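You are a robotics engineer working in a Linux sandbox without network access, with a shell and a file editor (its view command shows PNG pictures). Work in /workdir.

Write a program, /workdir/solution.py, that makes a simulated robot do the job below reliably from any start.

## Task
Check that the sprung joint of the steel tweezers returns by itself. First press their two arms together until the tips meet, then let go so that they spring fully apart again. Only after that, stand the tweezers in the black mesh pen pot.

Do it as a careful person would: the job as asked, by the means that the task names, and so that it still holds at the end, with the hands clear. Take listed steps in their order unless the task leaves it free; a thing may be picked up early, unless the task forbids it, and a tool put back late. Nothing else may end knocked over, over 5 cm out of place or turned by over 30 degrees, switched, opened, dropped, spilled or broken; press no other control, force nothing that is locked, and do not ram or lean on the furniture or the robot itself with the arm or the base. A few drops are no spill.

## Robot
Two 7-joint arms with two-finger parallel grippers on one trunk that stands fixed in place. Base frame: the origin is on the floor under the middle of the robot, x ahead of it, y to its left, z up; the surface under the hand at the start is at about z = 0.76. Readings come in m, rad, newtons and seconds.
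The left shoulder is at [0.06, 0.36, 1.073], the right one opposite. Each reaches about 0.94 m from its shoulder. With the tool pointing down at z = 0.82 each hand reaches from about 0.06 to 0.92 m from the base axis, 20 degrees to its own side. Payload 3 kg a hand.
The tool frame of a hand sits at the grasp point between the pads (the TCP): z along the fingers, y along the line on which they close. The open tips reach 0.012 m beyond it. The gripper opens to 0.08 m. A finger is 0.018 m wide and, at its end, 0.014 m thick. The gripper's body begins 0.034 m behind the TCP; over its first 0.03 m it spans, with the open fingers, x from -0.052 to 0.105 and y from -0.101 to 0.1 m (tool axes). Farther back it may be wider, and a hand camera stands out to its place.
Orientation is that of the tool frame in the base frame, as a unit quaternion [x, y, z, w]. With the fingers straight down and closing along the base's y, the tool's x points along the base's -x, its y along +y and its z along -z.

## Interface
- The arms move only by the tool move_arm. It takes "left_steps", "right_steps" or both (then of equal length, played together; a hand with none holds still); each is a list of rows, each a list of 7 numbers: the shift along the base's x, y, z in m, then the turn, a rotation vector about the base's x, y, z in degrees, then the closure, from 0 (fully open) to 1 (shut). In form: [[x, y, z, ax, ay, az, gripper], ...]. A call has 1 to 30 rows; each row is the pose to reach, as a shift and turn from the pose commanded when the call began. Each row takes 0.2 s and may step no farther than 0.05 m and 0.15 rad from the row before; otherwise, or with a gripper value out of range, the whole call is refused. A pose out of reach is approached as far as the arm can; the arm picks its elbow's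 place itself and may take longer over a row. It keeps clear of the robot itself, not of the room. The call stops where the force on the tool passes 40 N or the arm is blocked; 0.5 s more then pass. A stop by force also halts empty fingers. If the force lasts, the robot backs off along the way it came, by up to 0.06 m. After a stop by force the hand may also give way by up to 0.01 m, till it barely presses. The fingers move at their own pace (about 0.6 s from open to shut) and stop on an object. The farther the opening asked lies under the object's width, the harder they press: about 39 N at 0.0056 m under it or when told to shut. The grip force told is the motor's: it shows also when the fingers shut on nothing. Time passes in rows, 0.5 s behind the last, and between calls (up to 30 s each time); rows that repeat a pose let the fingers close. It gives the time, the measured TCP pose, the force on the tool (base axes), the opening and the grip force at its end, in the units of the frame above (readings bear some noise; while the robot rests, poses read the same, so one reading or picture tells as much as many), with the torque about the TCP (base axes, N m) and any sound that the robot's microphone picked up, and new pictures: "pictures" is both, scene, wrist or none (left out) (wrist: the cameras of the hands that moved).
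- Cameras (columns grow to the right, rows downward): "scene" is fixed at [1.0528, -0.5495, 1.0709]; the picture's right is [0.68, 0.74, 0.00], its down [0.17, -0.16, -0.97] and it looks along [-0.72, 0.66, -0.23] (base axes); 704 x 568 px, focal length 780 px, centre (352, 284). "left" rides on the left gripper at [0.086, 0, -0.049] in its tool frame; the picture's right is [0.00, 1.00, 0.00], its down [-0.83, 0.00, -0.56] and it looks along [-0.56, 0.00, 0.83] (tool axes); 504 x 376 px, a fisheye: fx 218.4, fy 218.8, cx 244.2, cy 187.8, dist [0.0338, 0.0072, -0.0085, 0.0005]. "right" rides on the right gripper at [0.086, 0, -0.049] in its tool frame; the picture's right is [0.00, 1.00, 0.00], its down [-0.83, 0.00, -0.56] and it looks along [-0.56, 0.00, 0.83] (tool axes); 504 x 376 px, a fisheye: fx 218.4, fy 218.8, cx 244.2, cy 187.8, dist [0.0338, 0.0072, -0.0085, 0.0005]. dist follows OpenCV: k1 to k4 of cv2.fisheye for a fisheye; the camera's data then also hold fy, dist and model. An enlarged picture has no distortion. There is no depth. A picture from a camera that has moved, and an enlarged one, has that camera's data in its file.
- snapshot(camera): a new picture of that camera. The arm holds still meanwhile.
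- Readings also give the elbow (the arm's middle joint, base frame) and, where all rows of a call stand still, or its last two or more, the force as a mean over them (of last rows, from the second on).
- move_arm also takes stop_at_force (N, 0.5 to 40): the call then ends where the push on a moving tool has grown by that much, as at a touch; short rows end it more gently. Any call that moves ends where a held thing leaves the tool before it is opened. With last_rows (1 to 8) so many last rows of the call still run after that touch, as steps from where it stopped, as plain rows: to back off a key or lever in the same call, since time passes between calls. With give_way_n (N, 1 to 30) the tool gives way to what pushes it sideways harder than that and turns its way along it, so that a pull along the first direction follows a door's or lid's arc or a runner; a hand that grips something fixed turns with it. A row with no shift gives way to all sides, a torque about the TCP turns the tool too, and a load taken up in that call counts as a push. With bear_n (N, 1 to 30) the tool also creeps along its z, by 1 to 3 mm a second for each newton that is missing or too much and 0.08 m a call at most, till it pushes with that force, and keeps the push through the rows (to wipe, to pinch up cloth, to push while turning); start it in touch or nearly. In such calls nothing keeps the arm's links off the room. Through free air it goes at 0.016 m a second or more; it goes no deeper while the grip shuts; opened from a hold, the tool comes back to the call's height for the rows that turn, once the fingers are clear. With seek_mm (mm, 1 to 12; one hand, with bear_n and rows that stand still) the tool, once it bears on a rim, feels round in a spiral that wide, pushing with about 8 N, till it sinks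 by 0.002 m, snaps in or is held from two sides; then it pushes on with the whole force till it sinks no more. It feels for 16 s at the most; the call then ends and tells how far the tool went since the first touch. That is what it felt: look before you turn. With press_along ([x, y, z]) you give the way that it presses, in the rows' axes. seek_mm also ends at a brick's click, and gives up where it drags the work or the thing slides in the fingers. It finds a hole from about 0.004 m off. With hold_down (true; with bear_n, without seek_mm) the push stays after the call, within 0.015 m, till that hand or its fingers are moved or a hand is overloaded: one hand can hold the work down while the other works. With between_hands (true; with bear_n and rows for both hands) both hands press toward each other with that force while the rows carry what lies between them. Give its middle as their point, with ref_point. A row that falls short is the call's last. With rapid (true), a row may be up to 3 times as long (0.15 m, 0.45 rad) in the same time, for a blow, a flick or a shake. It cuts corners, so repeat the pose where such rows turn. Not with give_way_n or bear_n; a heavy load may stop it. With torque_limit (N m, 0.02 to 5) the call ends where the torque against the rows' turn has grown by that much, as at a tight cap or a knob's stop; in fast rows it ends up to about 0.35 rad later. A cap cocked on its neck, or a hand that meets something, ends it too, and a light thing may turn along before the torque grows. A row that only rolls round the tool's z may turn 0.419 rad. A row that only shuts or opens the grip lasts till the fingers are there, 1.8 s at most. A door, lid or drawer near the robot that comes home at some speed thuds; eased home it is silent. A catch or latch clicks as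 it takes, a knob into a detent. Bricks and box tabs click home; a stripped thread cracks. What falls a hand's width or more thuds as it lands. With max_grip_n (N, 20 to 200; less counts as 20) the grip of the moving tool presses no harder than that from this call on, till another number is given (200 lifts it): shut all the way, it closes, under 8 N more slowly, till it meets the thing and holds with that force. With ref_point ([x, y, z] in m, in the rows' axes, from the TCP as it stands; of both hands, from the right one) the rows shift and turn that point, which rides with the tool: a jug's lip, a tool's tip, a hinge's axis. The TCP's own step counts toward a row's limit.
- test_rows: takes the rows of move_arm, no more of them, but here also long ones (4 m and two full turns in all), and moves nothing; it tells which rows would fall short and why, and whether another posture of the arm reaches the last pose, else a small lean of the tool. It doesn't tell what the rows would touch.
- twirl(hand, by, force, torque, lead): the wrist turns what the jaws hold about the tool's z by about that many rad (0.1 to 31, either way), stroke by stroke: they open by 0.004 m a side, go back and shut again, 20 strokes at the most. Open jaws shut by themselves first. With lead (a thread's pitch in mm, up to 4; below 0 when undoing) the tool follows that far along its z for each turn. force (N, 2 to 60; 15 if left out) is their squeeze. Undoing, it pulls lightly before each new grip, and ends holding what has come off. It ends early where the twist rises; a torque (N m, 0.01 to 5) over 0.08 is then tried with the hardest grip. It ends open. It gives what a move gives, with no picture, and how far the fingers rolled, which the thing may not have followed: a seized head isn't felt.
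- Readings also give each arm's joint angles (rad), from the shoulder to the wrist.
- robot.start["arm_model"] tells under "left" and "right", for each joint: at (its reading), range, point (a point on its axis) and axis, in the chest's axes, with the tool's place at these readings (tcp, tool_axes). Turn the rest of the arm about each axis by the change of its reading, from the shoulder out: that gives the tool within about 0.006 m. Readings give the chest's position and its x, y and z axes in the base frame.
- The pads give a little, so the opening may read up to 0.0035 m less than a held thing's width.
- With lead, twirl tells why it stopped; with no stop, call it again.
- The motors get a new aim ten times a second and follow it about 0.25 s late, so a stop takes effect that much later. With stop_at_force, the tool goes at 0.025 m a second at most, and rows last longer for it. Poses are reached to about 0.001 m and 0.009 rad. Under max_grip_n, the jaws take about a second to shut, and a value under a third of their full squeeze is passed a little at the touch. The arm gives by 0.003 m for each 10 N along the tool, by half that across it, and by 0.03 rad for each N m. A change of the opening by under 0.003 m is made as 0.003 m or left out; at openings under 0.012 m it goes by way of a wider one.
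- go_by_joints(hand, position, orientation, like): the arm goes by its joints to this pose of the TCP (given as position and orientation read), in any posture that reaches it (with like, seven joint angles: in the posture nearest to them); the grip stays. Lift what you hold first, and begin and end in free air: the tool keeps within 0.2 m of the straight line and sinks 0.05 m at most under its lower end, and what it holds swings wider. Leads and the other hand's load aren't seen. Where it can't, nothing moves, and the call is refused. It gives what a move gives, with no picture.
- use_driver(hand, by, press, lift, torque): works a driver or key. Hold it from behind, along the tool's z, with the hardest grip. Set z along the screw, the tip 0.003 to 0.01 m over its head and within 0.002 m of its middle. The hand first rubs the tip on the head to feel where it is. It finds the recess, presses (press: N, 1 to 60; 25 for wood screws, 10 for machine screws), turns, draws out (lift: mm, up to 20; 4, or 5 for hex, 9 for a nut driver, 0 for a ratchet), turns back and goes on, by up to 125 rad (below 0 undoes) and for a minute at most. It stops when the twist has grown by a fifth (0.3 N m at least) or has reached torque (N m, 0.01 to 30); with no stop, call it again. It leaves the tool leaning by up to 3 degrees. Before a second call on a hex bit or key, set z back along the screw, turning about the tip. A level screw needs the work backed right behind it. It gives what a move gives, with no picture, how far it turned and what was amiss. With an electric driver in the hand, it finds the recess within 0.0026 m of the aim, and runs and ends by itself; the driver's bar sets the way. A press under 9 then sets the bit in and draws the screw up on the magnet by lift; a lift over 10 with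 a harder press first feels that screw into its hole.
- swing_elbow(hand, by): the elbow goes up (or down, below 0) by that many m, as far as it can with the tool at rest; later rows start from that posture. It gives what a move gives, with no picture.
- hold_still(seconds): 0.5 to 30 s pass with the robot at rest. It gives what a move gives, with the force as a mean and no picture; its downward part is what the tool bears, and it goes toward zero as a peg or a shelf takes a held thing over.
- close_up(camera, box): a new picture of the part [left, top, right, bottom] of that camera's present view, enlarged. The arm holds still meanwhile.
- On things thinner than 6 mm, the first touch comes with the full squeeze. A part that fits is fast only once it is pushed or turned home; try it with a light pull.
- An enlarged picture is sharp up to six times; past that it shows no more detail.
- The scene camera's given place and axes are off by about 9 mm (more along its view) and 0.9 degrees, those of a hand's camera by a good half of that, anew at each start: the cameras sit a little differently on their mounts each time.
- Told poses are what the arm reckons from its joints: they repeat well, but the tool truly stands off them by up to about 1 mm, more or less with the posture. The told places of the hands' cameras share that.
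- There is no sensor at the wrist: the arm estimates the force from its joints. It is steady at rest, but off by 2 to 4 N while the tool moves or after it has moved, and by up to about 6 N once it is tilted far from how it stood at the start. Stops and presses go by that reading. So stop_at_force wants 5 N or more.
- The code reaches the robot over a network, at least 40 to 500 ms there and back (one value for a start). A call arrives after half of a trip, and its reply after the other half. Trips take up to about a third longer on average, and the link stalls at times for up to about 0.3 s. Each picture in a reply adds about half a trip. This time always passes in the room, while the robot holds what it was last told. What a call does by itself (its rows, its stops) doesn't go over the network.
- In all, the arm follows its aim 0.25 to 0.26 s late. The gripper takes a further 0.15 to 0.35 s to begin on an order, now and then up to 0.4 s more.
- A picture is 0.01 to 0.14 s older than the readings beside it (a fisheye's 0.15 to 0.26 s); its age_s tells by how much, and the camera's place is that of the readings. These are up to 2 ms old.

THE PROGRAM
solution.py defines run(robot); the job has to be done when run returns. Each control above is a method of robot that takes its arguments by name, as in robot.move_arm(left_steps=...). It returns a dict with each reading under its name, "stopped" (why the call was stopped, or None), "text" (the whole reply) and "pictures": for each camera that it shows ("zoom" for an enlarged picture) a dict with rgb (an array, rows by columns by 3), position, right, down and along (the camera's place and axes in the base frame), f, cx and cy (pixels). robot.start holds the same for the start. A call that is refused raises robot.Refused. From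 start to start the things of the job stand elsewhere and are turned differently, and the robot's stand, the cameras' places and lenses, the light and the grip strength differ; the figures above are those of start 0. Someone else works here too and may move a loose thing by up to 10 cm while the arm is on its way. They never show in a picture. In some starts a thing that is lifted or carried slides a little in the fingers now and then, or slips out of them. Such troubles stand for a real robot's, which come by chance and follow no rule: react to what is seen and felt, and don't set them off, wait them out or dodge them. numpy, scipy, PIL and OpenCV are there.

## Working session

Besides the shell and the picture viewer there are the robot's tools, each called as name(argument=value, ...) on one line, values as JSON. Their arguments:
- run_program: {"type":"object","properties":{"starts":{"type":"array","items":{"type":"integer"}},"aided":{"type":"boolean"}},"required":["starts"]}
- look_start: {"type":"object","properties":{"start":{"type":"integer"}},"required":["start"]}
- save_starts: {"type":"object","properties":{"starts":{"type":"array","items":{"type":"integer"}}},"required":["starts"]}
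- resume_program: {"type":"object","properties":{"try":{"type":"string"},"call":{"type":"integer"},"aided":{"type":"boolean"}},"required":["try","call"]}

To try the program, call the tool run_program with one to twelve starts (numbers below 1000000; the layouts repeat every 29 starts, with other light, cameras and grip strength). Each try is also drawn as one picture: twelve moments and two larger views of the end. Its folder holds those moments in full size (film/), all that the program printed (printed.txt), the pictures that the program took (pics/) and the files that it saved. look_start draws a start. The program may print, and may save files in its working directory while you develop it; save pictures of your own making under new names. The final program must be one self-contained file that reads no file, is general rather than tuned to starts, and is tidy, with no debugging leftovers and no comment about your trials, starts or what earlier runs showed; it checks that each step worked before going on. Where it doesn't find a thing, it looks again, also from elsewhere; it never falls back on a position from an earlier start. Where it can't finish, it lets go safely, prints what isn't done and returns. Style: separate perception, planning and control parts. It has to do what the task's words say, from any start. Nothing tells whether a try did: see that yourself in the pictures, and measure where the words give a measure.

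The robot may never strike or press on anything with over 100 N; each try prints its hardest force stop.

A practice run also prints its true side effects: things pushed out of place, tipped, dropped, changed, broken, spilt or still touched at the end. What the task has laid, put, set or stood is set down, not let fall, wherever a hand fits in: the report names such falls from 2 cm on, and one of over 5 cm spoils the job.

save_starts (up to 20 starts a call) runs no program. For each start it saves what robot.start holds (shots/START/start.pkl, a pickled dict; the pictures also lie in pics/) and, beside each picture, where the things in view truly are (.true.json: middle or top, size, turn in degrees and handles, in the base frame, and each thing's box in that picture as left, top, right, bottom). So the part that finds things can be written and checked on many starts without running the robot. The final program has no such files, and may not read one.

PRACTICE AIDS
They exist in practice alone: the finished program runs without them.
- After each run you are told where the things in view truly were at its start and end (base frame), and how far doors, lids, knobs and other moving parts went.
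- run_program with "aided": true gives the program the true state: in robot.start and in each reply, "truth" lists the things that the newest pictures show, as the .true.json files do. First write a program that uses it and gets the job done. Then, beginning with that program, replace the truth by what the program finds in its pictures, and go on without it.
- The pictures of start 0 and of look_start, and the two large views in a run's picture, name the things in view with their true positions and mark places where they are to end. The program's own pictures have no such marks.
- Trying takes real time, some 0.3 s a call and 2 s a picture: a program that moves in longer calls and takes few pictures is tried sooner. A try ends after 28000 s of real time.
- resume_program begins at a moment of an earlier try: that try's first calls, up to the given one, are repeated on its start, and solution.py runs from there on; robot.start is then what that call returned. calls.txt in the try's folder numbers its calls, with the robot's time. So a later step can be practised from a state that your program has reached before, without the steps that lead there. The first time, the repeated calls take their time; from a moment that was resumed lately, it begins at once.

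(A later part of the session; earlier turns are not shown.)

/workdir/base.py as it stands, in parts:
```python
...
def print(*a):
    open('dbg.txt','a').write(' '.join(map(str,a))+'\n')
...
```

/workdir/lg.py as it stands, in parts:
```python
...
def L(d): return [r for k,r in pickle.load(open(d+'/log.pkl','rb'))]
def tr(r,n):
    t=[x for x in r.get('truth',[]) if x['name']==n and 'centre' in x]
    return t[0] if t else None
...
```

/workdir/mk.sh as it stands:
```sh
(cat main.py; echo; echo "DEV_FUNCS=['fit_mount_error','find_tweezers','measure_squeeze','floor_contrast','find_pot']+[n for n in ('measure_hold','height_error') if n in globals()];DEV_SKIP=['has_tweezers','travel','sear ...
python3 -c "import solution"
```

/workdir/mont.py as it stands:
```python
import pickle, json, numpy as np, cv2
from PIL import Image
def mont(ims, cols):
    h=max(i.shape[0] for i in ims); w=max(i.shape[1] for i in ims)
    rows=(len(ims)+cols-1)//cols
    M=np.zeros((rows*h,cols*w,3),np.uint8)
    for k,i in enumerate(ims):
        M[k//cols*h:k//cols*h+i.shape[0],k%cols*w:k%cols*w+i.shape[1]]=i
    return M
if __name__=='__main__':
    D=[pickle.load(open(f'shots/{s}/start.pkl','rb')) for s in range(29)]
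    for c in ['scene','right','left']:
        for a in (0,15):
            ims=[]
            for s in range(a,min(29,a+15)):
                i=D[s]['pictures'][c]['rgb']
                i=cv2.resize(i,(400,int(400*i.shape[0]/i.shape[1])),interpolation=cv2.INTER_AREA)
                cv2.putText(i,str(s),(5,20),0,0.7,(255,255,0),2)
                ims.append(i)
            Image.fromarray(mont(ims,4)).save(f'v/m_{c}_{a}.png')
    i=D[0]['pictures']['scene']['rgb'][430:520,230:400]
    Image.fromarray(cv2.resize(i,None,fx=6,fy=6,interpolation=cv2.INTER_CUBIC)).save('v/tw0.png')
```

```bash
cd /workdir && cat ds.sh; cat mkt.sh; cat trouble.py; cat devlog.py; sh ds.sh runs/014_start6
```

```text
for d in "$@"; do echo == $d; sed -n '/ aim_at_pot$/,$p' $d/dbg.txt | grep -v "measure_squeeze\|straddle\|come_over\| test \|find_pot\|-> \|search_\|lost\|lower_into\|pick_up\|aim_at" | sed 's/  */ /g; s/ [0-9.]*s pic/ p/; s/sq0.00//; s/find_tweezers//' | cut -c1-110; done
sh mk.sh; (echo "SLIPS=$1;FRACTION=($2,$3);SEED=$4"; cat trouble.py) >> solution.py; python3 -c "import solution"

# ---- simulated troubles ----
_S=dict(carry=False,left=SLIPS,at=0,done=0)
_R=[None]
def _rnd2(): 
    a=_R[0].uniform(0,2*np.pi);return _R[0].uniform(0.04,0.1)*heading(a)
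_aim=Job.aim_at_pot
def aim(self):
    total=len(path(self.arm.pose,[next(placings(self.pot,self.hold)).look],0.04,0.12))
    _S.update(carry=True,at=int(total*_R[0].uniform(*FRACTION)),done=0)
    if _S['left']==0 and not _S.get('potted'):
        _S['potted']=1;self.pot=replace(self.pot,centre=self.pot.centre+_rnd2());_d('TROUBLE pot belief',_f(self.pot))
    try: return _aim(self)
    finally: _S['carry']=False
Job.aim_at_pot=aim
_co=Job.come_over
def co(self,g):
    _S['n']=_S.get('n',0)+1
    if _S['n']==_S['shove']:
        self.tweezers=replace(self.tweezers,heel=self.tweezers.heel+_rnd2());_d('TROUBLE tweezers belief',_f(self.tweezers))
    return _co(self,g)
Job.come_over=co
class _Bad:
    def __init__(s,r):
        s.r=r;s.start=r.start;s.Refused=r.Refused
        _R[0]=np.random.default_rng(int(abs(r.start['left_position'][0]*1e4+r.start['right_position'][1]*1e7))+SEED);_S['shove']=_R[0].integers(1,4)
    def __getattr__(s,n): return getattr(s.r,n)
    def move_arm(s,**k):
        if _S['carry'] and _S['left']>0:
            rows=k['right_steps'];i=_S['at']-_S['done'];_S['done']+=len(rows)
            if i<len(rows):
                _S['left']-=1;_S['carry']=False
                rows=(rows+[rows[-1]]*4)[:i+4]
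                s.r.move_arm(right_steps=[r[:6]+[0.7 if j>=i else 1] for j,r in enumerate(rows)])
                s.r.move_arm(right_steps=[[0]*6+[0.7]]*2)
                r=s.r.move_arm(right_steps=[[0]*6+[1]]*3);r['stopped']='lost';_d('TROUBLE slip at',r['right_position']);return r
        return s.r.move_arm(**k)
_run2=run
def run(robot): _run2(_Bad(robot))


# ---- development logging ----
import pickle as _pk, traceback as _tb, time as _time
_LOG=[];_T=[0.0]
def _d(*a): open('dbg.txt','a').write('%6.1f '%_T[0]+' '.join(map(str,a))+'\n')
def _f(x):
    if isinstance(x,Tweezers): return 'TW(%s az%.1f lie%d sc%.2f sq%.2f)'%(np.round(x.heel[:2]*1000,1),np.degrees(x.azimuth),x.lie,x.score,x.squeeze)
    if isinstance(x,Hold): return 'HOLD(tilt %.1f tips %s sc%.2f)'%(np.degrees(x.pose.tilt),np.round(x.point(LENGTH)*1000,1),x.tweezers.score)
    if isinstance(x,Grasp): return 'G(%.3f %.0f %.0f)'%(x.along,np.degrees(x.tilt),np.degrees(x.turn))
    if isinstance(x,Pot): return 'POT(%s sc%.2f)'%(np.round(x.centre[:2]*1000,1),x.score)
    if isinstance(x,np.ndarray): return str(np.round(x*1000,1))
    if isinstance(x,float): return '%.3f'%x
    if isinstance(x,Pose): return 'P(%s %s)'%(np.round(x.position*1000,1),np.round(np.degrees(x.angles),1))
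    if isinstance(x,(Placing,View,list)): return type(x).__name__
    return repr(x)[:200]
def _wrap(name):
    f=globals()[name]
    def g(*a,**k):
        t=_time.process_time();r=f(*a,**k);_d('   ',name,_f(r),'%.1fs'%(_time.process_time()-t),'pic',len(_LOG)-1);return r
    globals()[name]=g
for _n in DEV_FUNCS: _wrap(_n)
def _wrapm(cls,name):
    f=getattr(cls,name)
    def g(self,*a,**k):
        _d(name,*map(_f,a));r=f(self,*a,**k)
        if r is not None:_d(name,'->',_f(r))
        return r
    setattr(cls,name,g)
for _n in [n for n in vars(Job) if not n.startswith('_') and n not in DEV_SKIP]: _wrapm(Job,_n)
_run=run
class _Spy:
    def __init__(s,r): s.r=r;s.start=r.start;s.Refused=r.Refused;s.last=r.start;s.n=0;s.tw=[0,0,0];_LOG.append(('start',dict(r.start)))
    def __getattr__(s,n):
        def call(**k):
            r=getattr(s.r,n)(**k);s.n+=1
            if n=='move_arm':
                s.last=r;_T[0]=r['t']
                if r['stopped'] and not ('as much' in r['stopped'] and r['right_position'][2]<0.781): _d('      stop',s.n,r['stopped'][:110],r['right_position'],r['right_gripper_width'])
                if 'short' in r['text'] or 'sound' in r['text'] or 'heard' in r['text']: _d('      text',r['text'][-250:].replace('\n',' | '))
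            elif n=='test_rows':
                if 'every row is in reach' not in r['text']: _d('      test',r['text'][28:110].replace('\n',' | '))
            else:
                _LOG.append((n,{**s.last,**r,'call':s.n}))
                for x in r.get('truth',[]):
                    if x['name']=='tweezers' and 'centre' in x and np.linalg.norm(np.subtract(x['centre'],s.tw))>0.006: s.tw=x['centre'];_d('      truth tw',x['centre'],x['yaw'],x['tilt'])
            return r
        return call
def run(robot):
    try: _run(_Spy(robot))
    except Exception: _d(_tb.format_exc());raise
    finally: _pk.dump(_LOG,open('log.pkl','wb'))
== runs/014_start6
 84.3 TROUBLE slip at [0.6114, 0.215, 0.9507]
 93.3 stands_in_pot
 95.4 truth tw [0.609, 0.195, 0.764] -108.0 180
 95.4 floor_contrast 1.747 p 18
 98.3 floor_contrast 0.000 p 19
 100.9 floor_contrast 0.000 p 20
 104.2  TW([667.4 179.8] az168.8 lie-1 sc0.94 ) p 21
 107.5 fetch
 125.7 lay_down G(0.028 0 150)
 147.8 truth tw [0.661, -0.062, 0.767] 134.0 180
 147.8  TW([ 620.1 -106.7] az51.1 lie-1 sc0.92 ) p 22
 155.9  TW([ 618.5 -107.2] az50.9 lie-1 sc0.96 ) p 23
 162.0  TW([ 619.6 -106.1] az50.8 lie-1 sc0.98 ) p 24
 174.3 TROUBLE slip at [0.5999, 0.2286, 0.9525]
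 184.1 stands_in_pot
 186.2 truth tw [0.639, 0.152, 0.765] -88.0 176
 194.6  TW([700.7 157.8] az189.5 lie-1 sc0.79 ) p 30
 197.9 fetch
 217.8 lay_down G(0.055 0 150)
 240.5 truth tw [0.646, -0.06, 0.767] 136.0 180
 240.5  TW([ 606.3 -105.5] az52.8 lie-1 sc0.96 ) p 31
 248.7  TW([ 605.1 -105.9] az52.5 lie-1 sc0.96 ) p 32
 254.8  TW([ 605.4 -105.7] az52.8 lie-1 sc0.98 ) p 33
 267.0 TROUBLE slip at [0.6103, 0.2278, 0.9538]
 276.9 stands_in_pot
 278.9 truth tw [0.619, 0.187, 0.764] -63.0 180
 287.8  TW([671.6 218.7] az214.7 lie-1 sc0.86 ) p 39
 291.0 fetch
 291.0 slide_pot list
 449.9 let_go_safely
```

```bash
cd /workdir && sed -n 350,680p main.py
```

```text
            steps = [np.roll(top, side * inner, 0) - np.roll(top, side * outer, 0) for side in (1, -1)]
            stripes[inner + 1] = cv2.dilate(np.tanh(np.maximum(np.minimum(*steps), 0) / 0.1), np.ones((3, 1)))
        for (lie, (places, half, _)), way in product(outlines.items(), (1, -1)):
            total = 0
            for (s, t, _), width in zip(places, half):
                column, row = (margin + round(v / step) for v in (way * (s - LENGTH / 2), t))
                total = total + stripes[max(1, round(width / step))][row:row + size, column:column + size]
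            _, peak, _, (column, row) = cv2.minMaxLoc(total / len(half))
            azimuth = turn + np.pi * (way < 0)
            heel = grid[row + margin, column + margin] - LENGTH / 2 * heading(azimuth)
            guesses.append(Tweezers(heel, azimuth, lie, peak))
    return sorted(guesses, key=lambda guess: -guess.score)


def find_tweezers(view, centre, half_size):
    """The likeliest tweezers that lie with their middle near a place."""
    image = steel_image(view)
    guesses = tweezers_guesses(view, image, centre, half_size)

    def best_of(tries):
        return max((fit_tweezers(view, image, guess) for guess in tries), key=lambda fit: fit.score)

    flat = [guess for guess in guesses if guess.lie == FLAT][:6]
    on_edge = [guess for guess in guesses if guess.lie != FLAT][:6]
    best = best_of(flat + on_edge + [replace(guess, lie=BENT_RIGHT) for guess in on_edge])
    return best_of(replace(best.turned(turn), lie=lie) for turn, lie in product((0, np.pi), LIES))


def measure_squeeze(view, tweezers):
    """Refit tweezers that lie between the fingers, together with how far their arms are shut."""
    image = steel_image(view)
    guesses = [replace(tweezers, heel=tweezers.heel + shift * heading(tweezers.azimuth + np.pi / 2), squeeze=squeeze)
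               for shift, squeeze in product((0, -0.003, 0.003), (0, 1))]
    free = () if tweezers.lie == FLAT else ("squeeze",)
    return max((fit_tweezers(view, image, guess, free) for guess in guesses), key=lambda fit: fit.score)


def height_error(view, tweezers):
    """How much lower the camera is than it seems, going by the known size of the tweezers."""
    image = steel_image(view)
    guesses = [replace(tweezers, heel=tweezers.point(slide), lie=lie)
               for slide, lie in product((-0.005, 0.005), LIES)]
    best = max((fit_tweezers(view, image, guess, ("nearer",)) for guess in guesses), key=lambda fit: fit.score)
    return best.heel[2] - tweezers.heel[2]


def measure_hold(view, hold):
    """Refit held tweezers, which may have slid between the fingers or pivoted there.

    Their heel is in the fingers' shade, so dark stripes count too. One view hardly tells a small
    pivot from a slide, so the hold that is known is favoured."""
    image = np.dstack([steel_image(view), -0.4 * np.log(view.rgb.mean(2) + 20)])

    def fit_at(pivot):
        pose = hold.pivoted(np.radians(pivot)).pose
        carried = view.carried_to(pose)
        tweezers = fit_tweezers(carried, image, hold.tweezers)
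        pixels = np.linalg.norm(carried.project(tweezers.point(LENGTH)) - carried.project(tweezers.heel))
        return (tweezers.score - 0.15) * pixels * max(1 - 0.02 * abs(pivot), 0.87), Hold(pose, tweezers)

    return max(map(fit_at, np.arange(-20, 70, 2.5)), key=lambda fit: fit[0])[1]


# ---------------------------------------------------------------------------------------------
# Perception: the pot
# ---------------------------------------------------------------------------------------------

@dataclass(frozen=True)
class Pot:
    centre: np.ndarray
    score: float    # how much of the rim and the foot a picture bore out, up to 1


def blackness_image(view):
    """High where the picture is dark and colourless, as the pot is."""
    rgb = view.rgb
    return -np.log(2 * rgb.max(2) - rgb.min(2) + 20)


def pot_evidence(view, image, centres, count):
    """For pots at these places, how well the picture shows a thin black rim and a black foot."""

    def ring(radius, z):
        middles = np.c_[centres[:, :2], np.full(len(centres), z)]
        return view.sample_clear(image, middles[:, None] + (POT_RADIUS + radius) * circle(count))

    rim = ring(-0.001, RIM_Z) - np.maximum(ring(-0.007, RIM_Z), ring(0.005, RIM_Z))
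    foot = ring(-0.004, POT_FLOOR_Z) - ring(0.004, POT_FLOOR_Z)
    return np.maximum(np.tanh(np.nan_to_num(np.c_[rim, foot]) / 0.3), -0.2).mean(1)


def find_pot(view, centre, half_size):
    """The likeliest upright pot near a place."""
    image = blackness_image(view)
    places = plane_grid(centre, half_size, 0.004, TABLE_Z)
    scores = np.concatenate([pot_evidence(view, image, row, 24) for row in places])
    fits = [climb(lambda tries: pot_evidence(view, image, tries, 72), place[:2], [0.002, 0.002], 4)
            for place in places.reshape(-1, 3)[np.argsort(-scores)[:8]]]
    place, score = max(fits, key=lambda fit: fit[1])
    return Pot(at_height(place, TABLE_Z), score)


def floor_contrast(view, pot):
    """How far the sharpest marks on the pot's floor stand out from its grain; about 2 if it is bare."""
    floor = plane_grid(pot.centre, POT_RADIUS, 0.0005, POT_FLOOR_Z)
    mouth = floor + (view.origin - floor) * (RIM_Z - POT_FLOOR_Z) / (view.origin[2] - POT_FLOOR_Z)
    in_sight = np.linalg.norm((np.array([floor, mouth]) - pot.centre)[..., :2], axis=-1).max(0) < 0.029
    if in_sight.mean() < 0.1:
        return 0.0
    grey = np.nan_to_num(view.sample(np.log(view.rgb.mean(2) + 10), floor))
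    marks = np.abs(cv2.GaussianBlur(grey, (0, 0), 1) - cv2.GaussianBlur(grey, (0, 0), 3))
    marks = cv2.GaussianBlur(marks, (0, 0), 2)[in_sight]
    return float(np.percentile(marks, 99) / (np.median(marks) + 1e-4))


# ---------------------------------------------------------------------------------------------
# Planning
# ---------------------------------------------------------------------------------------------

SHOULDER = np.array([0.06, -0.36, 1.073])
PARKED = np.array([0.35, 0.66, 1.12])           # where the left hand waits
WORK_SPOT = np.array([0.60, -0.15, TABLE_Z])    # in front of the right arm; looking begins here
WORK_AREA = np.array([[0.22, -0.45], [0.85, 0.50]])
CAMERA = np.array([0.086, 0.0, -0.049])         # tool frame
CLEAR_SIGHT = np.array([-0.42, 0.0, 0.91])      # from the camera, well past the fingertips
HAND_BOXES = np.array([[[-0.012, -0.04, -0.034], [0.012, 0.04, 0.012]],     # fingers
                       [[-0.04, -0.105, -0.11], [0.04, 0.105, -0.034]],     # body
                       [[0.04, -0.03, -0.11], [0.11, 0.03, -0.03]],         # camera
                       [[-0.07, -0.07, -0.3], [0.07, 0.07, -0.11]]])        # wrist

SAFE_Z = RIM_Z + 0.045          # the hand passes over the pot
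OVER_Z = TABLE_Z + 0.04         # the fingertips pass over lying tweezers
TOUCH_Z = TABLE_Z + 0.015       # the fingertips are on the table
LOWEST_IN_POT = RIM_Z - 0.005   # the hand's body is just clear of the rim
GRASP_TILT = np.radians(35)     # toward the tips, so that these can later point down
LEAN = np.radians(12)           # of the tweezers as they are set down
SIDE_LEAN = np.radians(-3)


def polar_from_shoulder(point):
    x, y = (point - SHOULDER)[:2]
    return np.hypot(x, y), np.arctan2(y, x)


def path(start, waypoints, step, turn):
    """Poses through the waypoints, no farther apart than the step and the turn."""
    poses = []
    for end in waypoints:
        shift, swing = end.position - start.position, end.angles - start.angles
        count = max(1, int(np.ceil(max(np.linalg.norm(shift) / step, np.linalg.norm(swing) / turn))))
        poses += [Pose(start.position + shift * part, *(start.angles + swing * part))
                  for part in np.arange(1, count + 1) / count]
        start = end
    return poses


def overhead_route(start, end):
    """Up, across above the pot's height, and down."""
    return [pose.at_height(max(pose.position[2], SAFE_Z)) for pose in (start, end)] + [end]


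def looking_pose(spot, azimuth, tilt, distance):
    return Pose(np.zeros(3), azimuth, tilt).placing(CAMERA + distance * CLEAR_SIGHT, at_height(spot, TABLE_Z))


def looking_poses(spot, distance):
    """Poses from which the camera sees a spot from above, leaning away from the robot's dark stand."""
    inward = polar_from_shoulder(spot)[1] + np.pi
    return [looking_pose(spot, inward + aside, tilt, distance)
            for tilt in np.radians([15, 0, -15]) for aside in np.radians([0, -55, 55])]


def within_work_area(places, margin=0.0):
    return places[((places[:, :2] > WORK_AREA[0] - margin) & (places[:, :2] < WORK_AREA[1] + margin)).all(1)]


def search_spots(likely):
    """Spots whose views cover the work area, those nearest to the likely place first."""
    spots = within_work_area(plane_grid(likely, 0.8, 0.2, TABLE_Z).reshape(-1, 3), 0.08)
    return sorted(spots, key=lambda spot: np.linalg.norm(spot - likely))


def clears_pot(pose, pot):
    """Whether the hand can come straight down to the pose without touching the pot."""
    heights = np.arange(TABLE_Z - 0.1, RIM_Z + 0.005, 0.01)
    wall = np.concatenate([at_height(pot.centre, z) + (POT_RADIUS + 0.008) * circle(24) for z in heights])
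    wall = pose.to_tool(wall)[:, None]
    return not ((wall > HAND_BOXES[:, 0]) & (wall < HAND_BOXES[:, 1])).all(2).any()


@dataclass(frozen=True)
class Grasp:
    """How the fingers take lying tweezers: how far from the heel, at which tilt, and with the
    camera side turned how far from the tips."""

    along: float
    tilt: float = GRASP_TILT
    turn: float = 0.0

    def over(self, tweezers):
        place = at_height(tweezers.point(self.along), OVER_Z)
        inward = polar_from_shoulder(place)[1] + np.pi
        return Pose(place, nearest_turn(tweezers.azimuth + self.turn, inward), self.tilt)


SQUEEZING = Grasp(0.06)     # on the ribs
HOLDING = Grasp(0.028)      # clear of the taper, yet at the rim when the tweezers stand in the pot
MAKESHIFTS = [Grasp(along, np.radians(tilt), np.radians(turn + askew)) for askew, along, tilt, turn
              in product((0, 30, -30), (0.055, 0.08, 0.028), (20, 0, 35), (0, 180))]


def handy_place(home, pot):
    """The tweezers where they first lay, turned if need be so that the pot is not in the way."""
    places = (home.turned(turn) for turn in np.radians([0, 30, -30, 60, -60]))
    clear = (place for place in places
             if all(clears_pot(grasp.over(place).at_height(TOUCH_Z), pot) for grasp in (SQUEEZING, HOLDING)))
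    return next(clear, home)


def places_aside(pot, tweezers):
    """Places close by for the pot, those farthest from the tweezers first."""
    points = np.array([tweezers.point(s) for s in np.linspace(0, LENGTH, 9)])
    return sorted(within_work_area(pot.centre + 0.09 * circle(12)),
                  key=lambda place: -np.linalg.norm(points - place, axis=1).min())


def rim_grasps(pot):
    """Poses with the pot's wall between the fingers."""
    azimuths = polar_from_shoulder(pot.centre)[1] + np.pi + np.radians([0, -90, 90])
    middle = at_height(pot.centre, RIM_Z - 0.005)
    return [Pose(middle + POT_RADIUS * heading(azimuth + side * np.pi / 2), azimuth)
            for azimuth, side in product(azimuths, (1, -1))]


@dataclass(frozen=True)
class Placing:
    """The poses for standing held tweezers in the pot."""

    look: Pose
    hover: Pose
    down: Pose


def placings(pot, hold):
    """Ways to stand the held tweezers in the pot, tips down, the handiest for the arm first."""
    distance, bearing = polar_from_shoulder(pot.centre)
    handiest = bearing + np.pi + np.radians(np.interp(distance, [0.3, 0.55, 0.85], [140, 90, 30]))
    tips = hold.point(LENGTH)
    along = tips - hold.point(0)
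    tilt = LEAN - np.arctan2(along[0], along[2])
    for azimuth in handiest + np.radians([0, -20, 20, -40, 40]):
        upright = Pose(np.zeros(3), azimuth, tilt, SIDE_LEAN)
        tips_below = -upright.to_base(tips)[2]
        middle = pot.centre - 0.01 * heading(azimuth)
        down = upright.shifted(at_height(middle, max(POT_FLOOR_Z - 0.0005 + tips_below, LOWEST_IN_POT)))
        hover = down.at_height(RIM_Z + 0.025 + tips_below)
        look = replace(upright, tilt=np.radians(-15)).placing(tips, hover.to_base(tips))
        yield Placing(look, hover, down)


# ---------------------------------------------------------------------------------------------
# Control: one arm
# ---------------------------------------------------------------------------------------------

OPEN, ASTRIDE, LOOSE, SHUT = 0.0, 0.6, 0.825, 1.0


class Arm:
    """The moves, the grip and the camera of one arm."""

    def __init__(self, robot, side):
        self.robot, self.side = robot, side
        self.closure = OPEN
        self.mount_error = np.zeros(6)
        self.pose = Pose(np.zeros(3), np.pi)
        self._note(robot.start)
        self.first_view = HandView(robot.start["pictures"][side], self.pose, self.mount_error)

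    def _note(self, reply):
        position, quaternion = reply[f"{self.side}_position"], reply[f"{self.side}_orientation"]
        self.pose = Pose.read(position, quaternion, self.pose.azimuth)
        self.width = reply[f"{self.side}_gripper_width"]
        self.stopped = reply["stopped"]

    def _steps(self, poses):
        """Poses as rows; the rotation vectors run on past half a turn without a jump."""
        rows, last = [], np.zeros(3)
        for pose in poses:
            turn = Rotation.from_matrix(pose.axes @ self.pose.axes.T).as_rotvec(degrees=True)
            other_way = turn * (1 - 360 / max(np.linalg.norm(turn), 1e-6))
            last = min(turn, other_way, key=lambda way: np.linalg.norm(way - last))
            rows.append(np.r_[pose.position - self.pose.position, last, self.closure].tolist())
        return {f"{self.side}_steps": rows}

    def reaches(self, waypoints):
        reply = self.robot.test_rows(**self._steps(path(self.pose, waypoints, 0.3, 0.6)))
        return "every row is in reach" in reply["text"]

    def move(self, *waypoints, step=0.04, **guard):
        """Go through the waypoints; tells whether the hand got to the last one."""
        poses = path(self.pose, waypoints, step, 0.12)
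        poses.append(poses[-1])
        for first in range(0, len(poses), 24):
            part = poses[first:first + 24]
            self._note(self.robot.move_arm(**self._steps(part), **guard))
            missed = np.linalg.norm(self.pose.position - part[-1].position) > 0.006
            if self.stopped or missed or np.linalg.norm(self.pose.angles - part[-1].angles) > 0.025:
                return False
        return True

    def grip(self, closure, **limit):
        self.closure = closure
        self._note(self.robot.move_arm(**self._steps([self.pose] * 4), **limit))

    def look(self):
        picture = self.robot.snapshot(camera=self.side)["pictures"][self.side]
        return HandView(picture, self.pose, self.mount_error)

    def look_closely(self, centre, radius):
        """An enlarged picture of a level disc."""
        edge = self.first_view.tool.to_base(self.pose.to_tool(centre + radius * circle(24)))
        pixels = self.first_view.project(edge)
        size = np.array(self.first_view.rgb.shape[1::-1])
        low = np.clip(pixels.min(0), 0.06 * size, 0.7 * size)
        high = np.clip(pixels.max(0), low + 0.2 * size, 0.94 * size)
        reply = self.robot.close_up(camera=self.side, box=[int(v) for v in (*low, *high)])
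        return HandView(reply["pictures"]["zoom"], self.pose, self.mount_error)


# ---------------------------------------------------------------------------------------------
# Control: the job
```

```bash
cd /workdir && sed -n '/267.0 TROUBLE/,$p' runs/014_start6/dbg.txt | cut -c1-220 | head -60; cat pv.py; cat lg.py
```

```text
 267.0 TROUBLE slip at [0.6103, 0.2278, 0.9538]
 275.6       stop 191 lost [0.6103, 0.2278, 0.9538] 0.0
 275.6 aim_at_pot -> False
 276.9 stands_in_pot
 276.9       test  row 2, 3 (row 2: the arm is stretched; short by 0.047 m and 0.314 rad; no clear p
 278.9       truth tw [0.619, 0.187, 0.764] -63.0 180
 278.9     find_pot POT([595.5 252.6] sc0.09) 0.1s pic 36
 278.9       test  row 2, 3 (row 2: the arm is stretched; short by 0.087 m and 0.262 rad; no clear p
 278.9       test  row 2, 3 (row 2: the arm is stretched; short by 0.02 m and 0.0 rad; no clear post
 281.9     find_pot POT([553.4 228.1] sc0.09) 0.1s pic 37
 281.9       test  row 2, 3 (row 2: the arm is stretched; short by 0.049 m and 0.279 rad; no clear p
 284.5     find_pot POT([552.6 230.8] sc0.12) 0.1s pic 38
 284.5 stands_in_pot -> False
 284.5 search_tweezers [610.5 227.6 981.2]
 284.5       test  row 2, 3 (row 2: the arm is stretched; short by 0.083 m and 0.541 rad; no clear p
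 284.5       test  row 2, 3 (row 2: the arm is stretched; short by 0.087 m and 0.454 rad; no clear p
 284.5       test  row 2, 3, 4, 5 (row 2: the arm is stretched; short by 0.019 m and 0.367 rad; no c
 287.8     find_tweezers TW([671.6 218.7] az214.7 lie-1 sc0.86 sq0.00) 1.1s pic 39
 287.8 pick_up
 287.8 straddle G(0.028 35 0)
 287.8 come_over G(0.028 35 0)
 291.0 fetch
 291.0 slide_pot list
 291.0       test  row 4 (row 4: the arm is stretched; short by 0.068 m and 0.0 rad; no clear postur
 291.0       test  row 4 (row 4: the arm is stretched; short by 0.077 m and 0.0 rad; no clear postur
 309.2 search_pot
 309.2     find_pot POT([ 294.1 -321.3] sc0.22) 0.3s pic 40
 314.8     find_pot POT([ 205.  -233.1] sc0.32) 0.2s pic 41
 317.7     find_pot POT([ 368.4 -403.1] sc0.32) 0.2s pic 42
 321.1     find_pot POT([ 538.6 -441.3] sc0.32) 0.2s pic 43
 323.8     find_pot POT([ 566.1 -509.1] sc0.33) 0.2s pic 44
 327.9     find_pot POT([ 206.4 -119.8] sc0.36) 0.2s pic 45
 330.4     find_pot POT([ 200.7 -114. ] sc0.23) 0.2s pic 46
 335.1     find_pot POT([ 414.9 -544.8] sc0.30) 0.2s pic 47
 337.8     find_pot POT([ 490.4 -562.8] sc0.33) 0.2s pic 48
 342.1     find_pot POT([ 401.6 -308.5] sc0.17) 0.2s pic 49
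 346.2     find_pot POT([ 538.6 -553.3] sc0.34) 0.2s pic 50
 348.5     find_pot POT([ 566.6 -570.7] sc0.32) 0.2s pic 51
 352.0     find_pot POT([ 663.2 -439.7] sc0.36) 0.2s pic 52
 354.7     find_pot POT([ 641.2 -508.8] sc0.35) 0.2s pic 53
 360.0     find_pot POT([208.6  22.8] sc0.36) 0.2s pic 54
 362.5     find_pot POT([206.3 -13.3] sc0.25) 0.2s pic 55
 367.0     find_pot POT([ 796.7 -204.7] sc0.19) 0.2s pic 56
 370.4     find_pot POT([604.1  78.9] sc0.14) 0.2s pic 57
 375.7     find_pot POT([ 659.7 -560.3] sc0.37) 0.2s pic 58
 378.0     find_pot POT([ 638.  -582.5] sc0.34) 0.2s pic 59
 378.0       test  row 4, 5 (row 4: the arm is stretched; short by 0.091 m and 0.122 rad; no clear p
 378.0       test  row 4, 5 (row 4: the arm is stretched; short by 0.039 m and 0.0 rad; no clear pos
 378.0       test  row 5, 6 (row 5: the arm is stretched; short by 0.039 m and 0.105 rad; no clear p
 383.6     find_pot POT([687.   79.3] sc0.28) 0.2s pic 60
 383.6       test  row 2, 3 (row 2: the arm is stretched; short by 0.023 m and 0.105 rad; no clear p
 383.6       test  row 3, 4 (row 3: the arm is stretched; short by 0.013 m and 0.244 rad; no clear p
 383.6       test  row 3, 4 (row 3: the arm is stretched; short by 0.014 m and 0.244 rad; no clear p
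 386.2     find_pot POT([719.  141.6] sc0.28) 0.2s pic 61
 386.2       test  row 3, 4 (row 3: the arm is stretched; short by 0.203 m and 0.279 rad; no clear p
 386.2       test  row 3, 4, 5 (row 3: the arm is stretched; short by 0.027 m and 0.087 rad; no clea
 386.2       test  row 3, 4 (row 3: the arm is stretched; short by 0.179 m and 0.192 rad; no clear p
 390.8     find_pot POT([ 745.2 -434.3] sc0.39) 0.2s pic 62
 393.5     find_pot POT([ 694.3 -505.4] sc0.36) 0.2s pic 63
 400.5     find_pot POT([205.8 135.8] sc0.28) 0.2s pic 64
import sys,cv2,numpy as np
from PIL import Image
from mont import mont
from lg import L
out=sys.argv[1];cols=int(sys.argv[2]);W=int(sys.argv[3]);idx=[int(i) for i in sys.argv[4].split(',')];ims=[]
for d in sys.argv[5:]:
    l=L(d)
    for i in idx:
        if i>=len(l): continue
        im=list(l[i]['pictures'].values())[0]['rgb'];s=W/max(im.shape[:2])
        im=cv2.resize(im,None,fx=s,fy=s,interpolation=cv2.INTER_AREA if s<1 else cv2.INTER_CUBIC)
        cv2.putText(im,'%s #%d'%(d.split('start')[-1],i%len(l)),(5,15),0,0.5,(255,255,0),1);ims.append(im)
Image.fromarray(mont(ims,cols)).save(out)
import pickle,sys,numpy as np
from main import *
def L(d): return [r for k,r in pickle.load(open(d+'/log.pkl','rb'))]
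def tr(r,n):
    t=[x for x in r.get('truth',[]) if x['name']==n and 'centre' in x]
    return t[0] if t else None
def pose(r): return Pose.read(r['right_position'],r['right_orientation'],np.pi)
def vw(r,e=np.zeros(6)):
    p=r['pictures'];return HandView(p.get('zoom') or p['right'],pose(r),e)
def cal(l): return fit_mount_error([vw(r) for r in l[:3]])
if __name__=='__main__':
    for d in sys.argv[2:]:
        l=L(d);print(d)
        for i,r in list(enumerate(l))[-int(sys.argv[1]):]:
            p=pose(r);t=tr(r,'tweezers');a=tr(r,'tweezers arm');q=tr(r,'pen pot')
            print(i,r['t'],p.position,np.degrees(p.angles).round(1),r['right_gripper_width'],r['right_wrist_force'],q and q['centre'],t and (t['centre'],t['tilt']),a and (p.to_tool(np.array(a['pivot']))*1e3).round())
```

```bash
cd /workdir && grep -n "" runs/014_start6/calls.txt | sed -n '195,235p' | cut -c1-200; python3 pv.py v/a.png 3 500 36,37,38,39,40 runs/014_start6; python3 - <<'E'
from lg import *
l=L('runs/014_start6')
for i in range(33,42):
    r=l[i];q=tr(r,'pen pot');print(i,r['t'],r['right_position'],q and (q['centre'],q.get('tilt')))
E
```

```text
195:195 272.9 s move_arm
196:196 273.9 s move_arm
197:197 275.6 s move_arm
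198:198 276.9 s move_arm
199:199 277.1 s test_rows
200:200 277.2 s test_rows
201:201 278.9 s move_arm
202:202 279.1 s close_up
203:203 279.4 s test_rows
204:204 279.6 s test_rows
205:205 279.8 s test_rows
206:206 281.9 s move_arm
207:207 282.0 s close_up
208:208 282.4 s test_rows
209:209 282.5 s test_rows
210:210 284.5 s move_arm
211:211 284.6 s close_up
212:212 285.0 s test_rows
213:213 285.2 s test_rows
214:214 285.3 s test_rows
215:215 285.5 s test_rows
216:216 287.8 s move_arm
217:217 288.0 s close_up
218:218 291.0 s move_arm
219:219 291.2 s test_rows
220:220 291.4 s test_rows
221:221 291.5 s test_rows
222:222 291.7 s test_rows
223:223 295.6 s move_arm
224:224 298.5 s move_arm
225:225 301.4 s move_arm
226:226 305.9 s move_arm
227:227 307.8 s move_arm
228:228 309.2 s move_arm
229:229 309.4 s snapshot
230:230 310.0 s test_rows
231:231 314.8 s move_arm
232:232 314.9 s snapshot
233:233 315.4 s test_rows
234:234 317.7 s move_arm
235:235 317.8 s snapshot
33 254.8 [0.6224, -0.0827, 0.8003] None
34 262.0 [0.6228, -0.0839, 0.7796] None
35 264.4 [0.6228, -0.0839, 0.7795] None
36 278.9 [0.5642, 0.2532, 1.0022] ([0.781, 0.465, 0.8], 90)
37 281.9 [0.532, 0.2214, 0.981] ([0.781, 0.465, 0.8], 90)
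38 284.5 [0.5389, 0.2667, 1.0019] ([0.781, 0.465, 0.8], 90)
39 287.8 [0.5807, 0.1953, 0.9936] ([0.781, 0.465, 0.8], 90)
40 309.2 [0.5022, 0.3032, 0.9009] ([0.781, 0.465, 0.8], 90)
41 314.8 [0.3115, -0.3184, 0.9965] None
```

View /workdir/v/a.png

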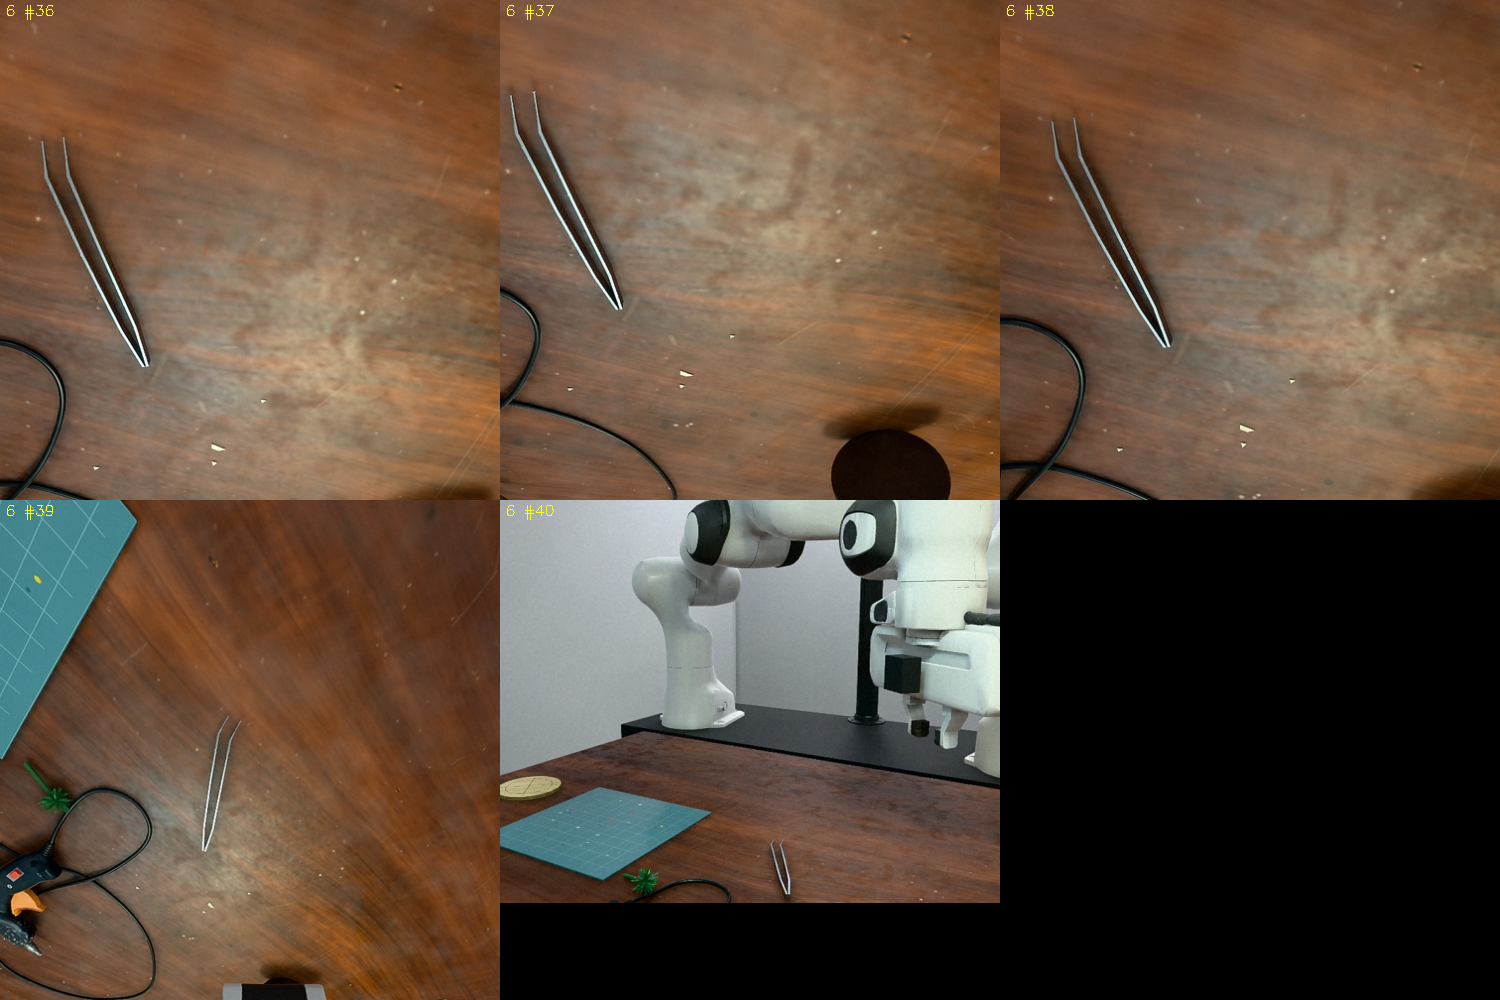

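```bash
cd /workdir && python3 - <<'E'
from lg import *
l=L('runs/014_start6')
for i in range(0,37):
    r=l[i];q=tr(r,'pen pot');print(i,r['t'],r['call'] if 'call' in r else '',r['right_position'],q and (q['centre'],q.get('tilt')))
E
sed -n '/ aim_at_pot$/,/267.0 TROUBLE/p' runs/014_start6/dbg.txt | cut -c1-150 | head -70
```

```text
0 0.0  [0.5205, -0.1707, 1.0823] ([0.572, 0.258, 0.809], 0)
1 6.0 4 [0.6958, -0.1498, 0.9666] None
2 10.6 7 [0.6, -0.2335, 0.8974] None
3 10.6 8 [0.6, -0.2335, 0.8974] None
4 18.7 15 [0.5549, 0.2327, 0.9933] ([0.572, 0.258, 0.809], 0)
5 22.6 18 [0.6158, -0.1437, 0.997] ([0.572, 0.258, 0.809], 0)
6 31.5 23 [0.6353, -0.0876, 0.9012] ([0.572, 0.258, 0.809], 0)
7 37.6 25 [0.6336, -0.0893, 0.7995] ([0.572, 0.258, 0.809], 0)
8 37.6 26 [0.6336, -0.0893, 0.7995] ([0.572, 0.258, 0.809], 0)
9 44.7 31 [0.6375, -0.0567, 0.8001] ([0.572, 0.258, 0.809], 0)
10 52.1 36 [0.6376, -0.0601, 0.7793] ([0.572, 0.258, 0.809], 0)
11 55.5 38 [0.6377, -0.0601, 0.7793] ([0.572, 0.258, 0.809], 0)
12 57.7 40 [0.6377, -0.0601, 0.7793] ([0.572, 0.258, 0.809], 0)
13 62.3 45 [0.5933, -0.1254, 0.9008] ([0.572, 0.258, 0.809], 0)
14 65.6 49 [0.6346, -0.0889, 0.9008] ([0.572, 0.258, 0.809], 0)
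15 71.7 51 [0.633, -0.0886, 0.7997] ([0.572, 0.258, 0.809], 0)
16 79.3 56 [0.6341, -0.088, 0.7793] ([0.572, 0.258, 0.809], 0)
17 81.7 58 [0.6339, -0.088, 0.7792] ([0.572, 0.258, 0.809], 0)
18 95.4 69 [0.5627, 0.2543, 1.0019] ([0.572, 0.258, 0.809], 0)
19 98.3 74 [0.5306, 0.2236, 0.9813] ([0.572, 0.258, 0.809], 0)
20 100.9 78 [0.5356, 0.2672, 1.0018] ([0.572, 0.258, 0.809], 0)
21 104.2 84 [0.5809, 0.1839, 0.9935] ([0.572, 0.258, 0.809], 0)
22 147.8 105 [0.6501, -0.0801, 0.9966] None
23 155.9 110 [0.6378, -0.085, 0.9011] None
24 162.0 112 [0.6366, -0.0857, 0.7997] None
25 169.3 117 [0.6378, -0.0845, 0.7796] None
26 171.7 119 [0.6378, -0.0845, 0.7796] None
27 186.2 128 [0.5647, 0.2517, 1.0024] ([0.781, 0.465, 0.8], 90)
28 189.1 133 [0.5399, 0.2138, 0.9805] ([0.781, 0.465, 0.8], 90)
29 191.7 137 [0.538, 0.2589, 1.0026] ([0.781, 0.465, 0.8], 90)
30 194.6 143 [0.57, 0.1955, 0.9933] ([0.781, 0.465, 0.8], 90)
31 240.5 171 [0.6537, -0.0528, 0.9972] None
32 248.7 176 [0.6235, -0.0836, 0.9008] None
33 254.8 178 [0.6224, -0.0827, 0.8003] None
34 262.0 183 [0.6228, -0.0839, 0.7796] None
35 264.4 185 [0.6228, -0.0839, 0.7795] None
36 278.9 196 [0.5642, 0.2532, 1.0022] ([0.781, 0.465, 0.8], 90)
  84.3 aim_at_pot
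  84.3       test  row 6 (row 6: the arm is stretched; short by 0.009 m and 0.052 rad; another postu
  84.3       test  row 6 (row 6: the arm is stretched; short by 0.007 m and 0.052 rad; another postu
  84.3       test  row 7 (row 7: the arm is stretched; short by 0.01 m and 0.087 rad; another postur
  84.3 TROUBLE slip at [0.6114, 0.215, 0.9507]
  92.1       stop 64 lost [0.6114, 0.215, 0.9507] 0.0
  92.1 aim_at_pot -> False
  93.3 stands_in_pot
  93.3       test  row 2, 3 (row 2: the arm is stretched; short by 0.055 m and 0.279 rad; no clear p
  95.4       truth tw [0.609, 0.195, 0.764] -108.0 180
  95.4     find_pot POT([570.9 258. ] sc0.68) 0.1s pic 18
  95.4     floor_contrast 1.747 0.0s pic 18
  95.4       test  row 2, 3 (row 2: the arm is stretched; short by 0.087 m and 0.262 rad; no clear p
  95.4       test  row 2, 3 (row 2: the arm is stretched; short by 0.019 m and 0.0 rad; no clear pos
  98.3     find_pot POT([569.1 257. ] sc0.53) 0.1s pic 19
  98.3     floor_contrast 0.000 0.0s pic 19
  98.3       test  row 2, 3 (row 2: the arm is stretched; short by 0.048 m and 0.244 rad; no clear p
 100.9     find_pot POT([572.6 255.7] sc0.66) 0.1s pic 20
 100.9     floor_contrast 0.000 0.0s pic 20
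 100.9 stands_in_pot -> False
 100.9 search_tweezers [611.5 215.6 981.7]
 100.9       test  row 2, 3 (row 2: the arm is stretched; short by 0.087 m and 0.506 rad; no clear p
 100.9       test  row 2, 3 (row 2: the arm is stretched; short by 0.09 m and 0.454 rad; no clear po
 100.9       test  row 2, 3, 4, 5 (row 2: the arm is stretched; short by 0.017 m and 0.314 rad; no c
 104.2     find_tweezers TW([667.4 179.8] az168.8 lie-1 sc0.94 sq0.00) 1.1s pic 21
 104.2 pick_up
 104.2 straddle G(0.028 35 0)
 104.2 come_over G(0.028 35 0)
 107.5 fetch
 125.7 lay_down G(0.028 0 150)
 144.7 search_tweezers [635.1 -87.9 777.2]
 147.8       truth tw [0.661, -0.062, 0.767] 134.0 180
 147.8     find_tweezers TW([ 620.1 -106.7] az51.1 lie-1 sc0.92 sq0.00) 1.1s pic 22
 155.9     find_tweezers TW([ 618.5 -107.2] az50.9 lie-1 sc0.96 sq0.00) 0.9s pic 23
 162.0     find_tweezers TW([ 619.6 -106.1] az50.8 lie-1 sc0.98 sq0.00) 0.3s pic 24
 169.3     measure_squeeze TW([ 619.  -107.1] az51.1 lie-1 sc0.98 sq-0.03) 0.2s pic 25
 171.7     measure_squeeze TW([ 619.6 -106.2] az50.3 lie-1 sc0.85 sq0.99) 0.2s pic 26
 174.3 aim_at_pot
 174.3       test  row 7 (row 7: the arm is stretched; short by 0.006 m and 0.052 rad; another postu
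 174.3 TROUBLE slip at [0.5999, 0.2286, 0.9525]
 182.9       stop 123 lost [0.5999, 0.2286, 0.9525] 0.0
 182.9 aim_at_pot -> False
 184.1 stands_in_pot
 184.1       test  row 2, 3 (row 2: the arm is stretched; short by 0.056 m and 0.297 rad; no clear p
 186.2       truth tw [0.639, 0.152, 0.765] -88.0 176
 186.2     find_pot POT([597.5 243.3] sc0.07) 0.1s pic 27
 186.2       test  row 2, 3 (row 2: the arm is stretched; short by 0.087 m and 0.244 rad; no clear p
 186.2       test  row 2, 3 (row 2: the arm is stretched; short by 0.025 m and 0.0 rad; no clear pos
 189.1     find_pot POT([597.1 246. ] sc0.05) 0.1s pic 28
 189.1       test  row 2, 3 (row 2: the arm is stretched; short by 0.049 m and 0.244 rad; no clear p
 191.7     find_pot POT([552.3 245.7] sc0.09) 0.1s pic 29
 191.7 stands_in_pot -> False
 191.7 search_tweezers [600.  228.4 981.1]
 191.7       test  row 2, 3 (row 2: the arm is stretched; short by 0.065 m and 0.332 rad; no clear p
 191.7       test  row 2, 3, 4 (row 2: the arm is stretched; short by 0.027 m and 0.227 rad; no clea
 191.7       test  row 2, 3, 4, 5 (row 2: the arm is stretched; short by 0.011 m and 0.209 rad; no c
 194.6     find_tweezers TW([700.7 157.8] az189.5 lie-1 sc0.79 sq0.00) 1.0s pic 30
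 194.6 pick_up
 194.6 straddle G(0.028 35 0)
 194.6 come_over G(0.028 35 0)
 197.9       test  row 2, 3, 4 (row 2: the arm is stretched; short by 0.033 m and 0.209 rad; no clea
 197.9 fetch
 197.9       test  row 2, 3, 4 (row 2: the arm is stretched; short by 0.023 m and 0.157 rad; no clea
 197.9       test  row 2, 3, 4 (row 2: the arm is stretched; short by 0.012 m and 0.07 rad; no clear
 197.9       test  row 2, 3, 4 (row 2: the arm is stretched; short by 0.033 m and 0.209 rad; no clea
 197.9       test  row 2, 3, 4 (row 2: the arm is stretched; short by 0.023 m and 0.157 rad; no clea
 197.9       test  row 2, 3, 4 (row 2: the arm is stretched; short by 0.012 m and 0.07 rad; no clear
 197.9       test  row 2, 3, 4 (row 2: the arm is stretched; short by 0.033 m and 0.209 rad; no clea
 217.8 lay_down G(0.055 0 150)
 237.4 search_tweezers [638.8 -61.2 776.8]
```

```bash
cd /workdir && ls runs/014_start6 runs/014_start6/film; sed -n '84,130p' runs/014_start6/calls.txt | tr '\n' ';'
```

```text
runs/014_start6:
calls.txt
dbg.txt
film
film.png
log.pkl
pics
printed.txt
solution.py

runs/014_start6/film:
00_0s.png
01_26s.png
02_51s.png
03_78s.png
04_101s.png
05_130s.png
06_166s.png
07_209s.png
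08_262s.png
09_309s.png
10_386s.png
11_456s.png
84 102.0 s test_rows;85 104.2 s move_arm;86 104.4 s close_up;87 107.5 s move_arm;88 107.7 s test_rows;89 108.0 s test_rows;90 108.1 s test_rows;91 112.2 s move_arm;92 117.1 s move_arm;93 119.2 s move_arm;94 122.7 s move_arm;95 123.8 s move_arm;96 125.7 s move_arm;97 125.9 s test_rows;98 130.4 s move_arm;99 135.3 s move_arm;100 137.2 s move_arm;101 140.2 s move_arm;102 141.3 s move_arm;103 143.2 s move_arm;104 144.7 s move_arm;105 144.9 s test_rows;106 147.8 s move_arm;107 147.9 s close_up;108 149.2 s test_rows;109 149.4 s test_rows;110 154.9 s move_arm;111 155.9 s move_arm;112 156.1 s close_up;113 162.0 s move_arm;114 162.1 s close_up;115 163.6 s move_arm;116 165.5 s move_arm;117 168.2 s move_arm;118 169.3 s move_arm;119 169.5 s close_up;120 171.7 s move_arm;121 171.9 s close_up;122 174.3 s move_arm;123 174.4 s test_rows;124 174.6 s test_rows;125 180.1 s move_arm;126 181.2 s move_arm;127 182.9 s move_arm;128 184.1 s move_arm;129 184.3 s test_rows;130 184.5 s test_rows;
```

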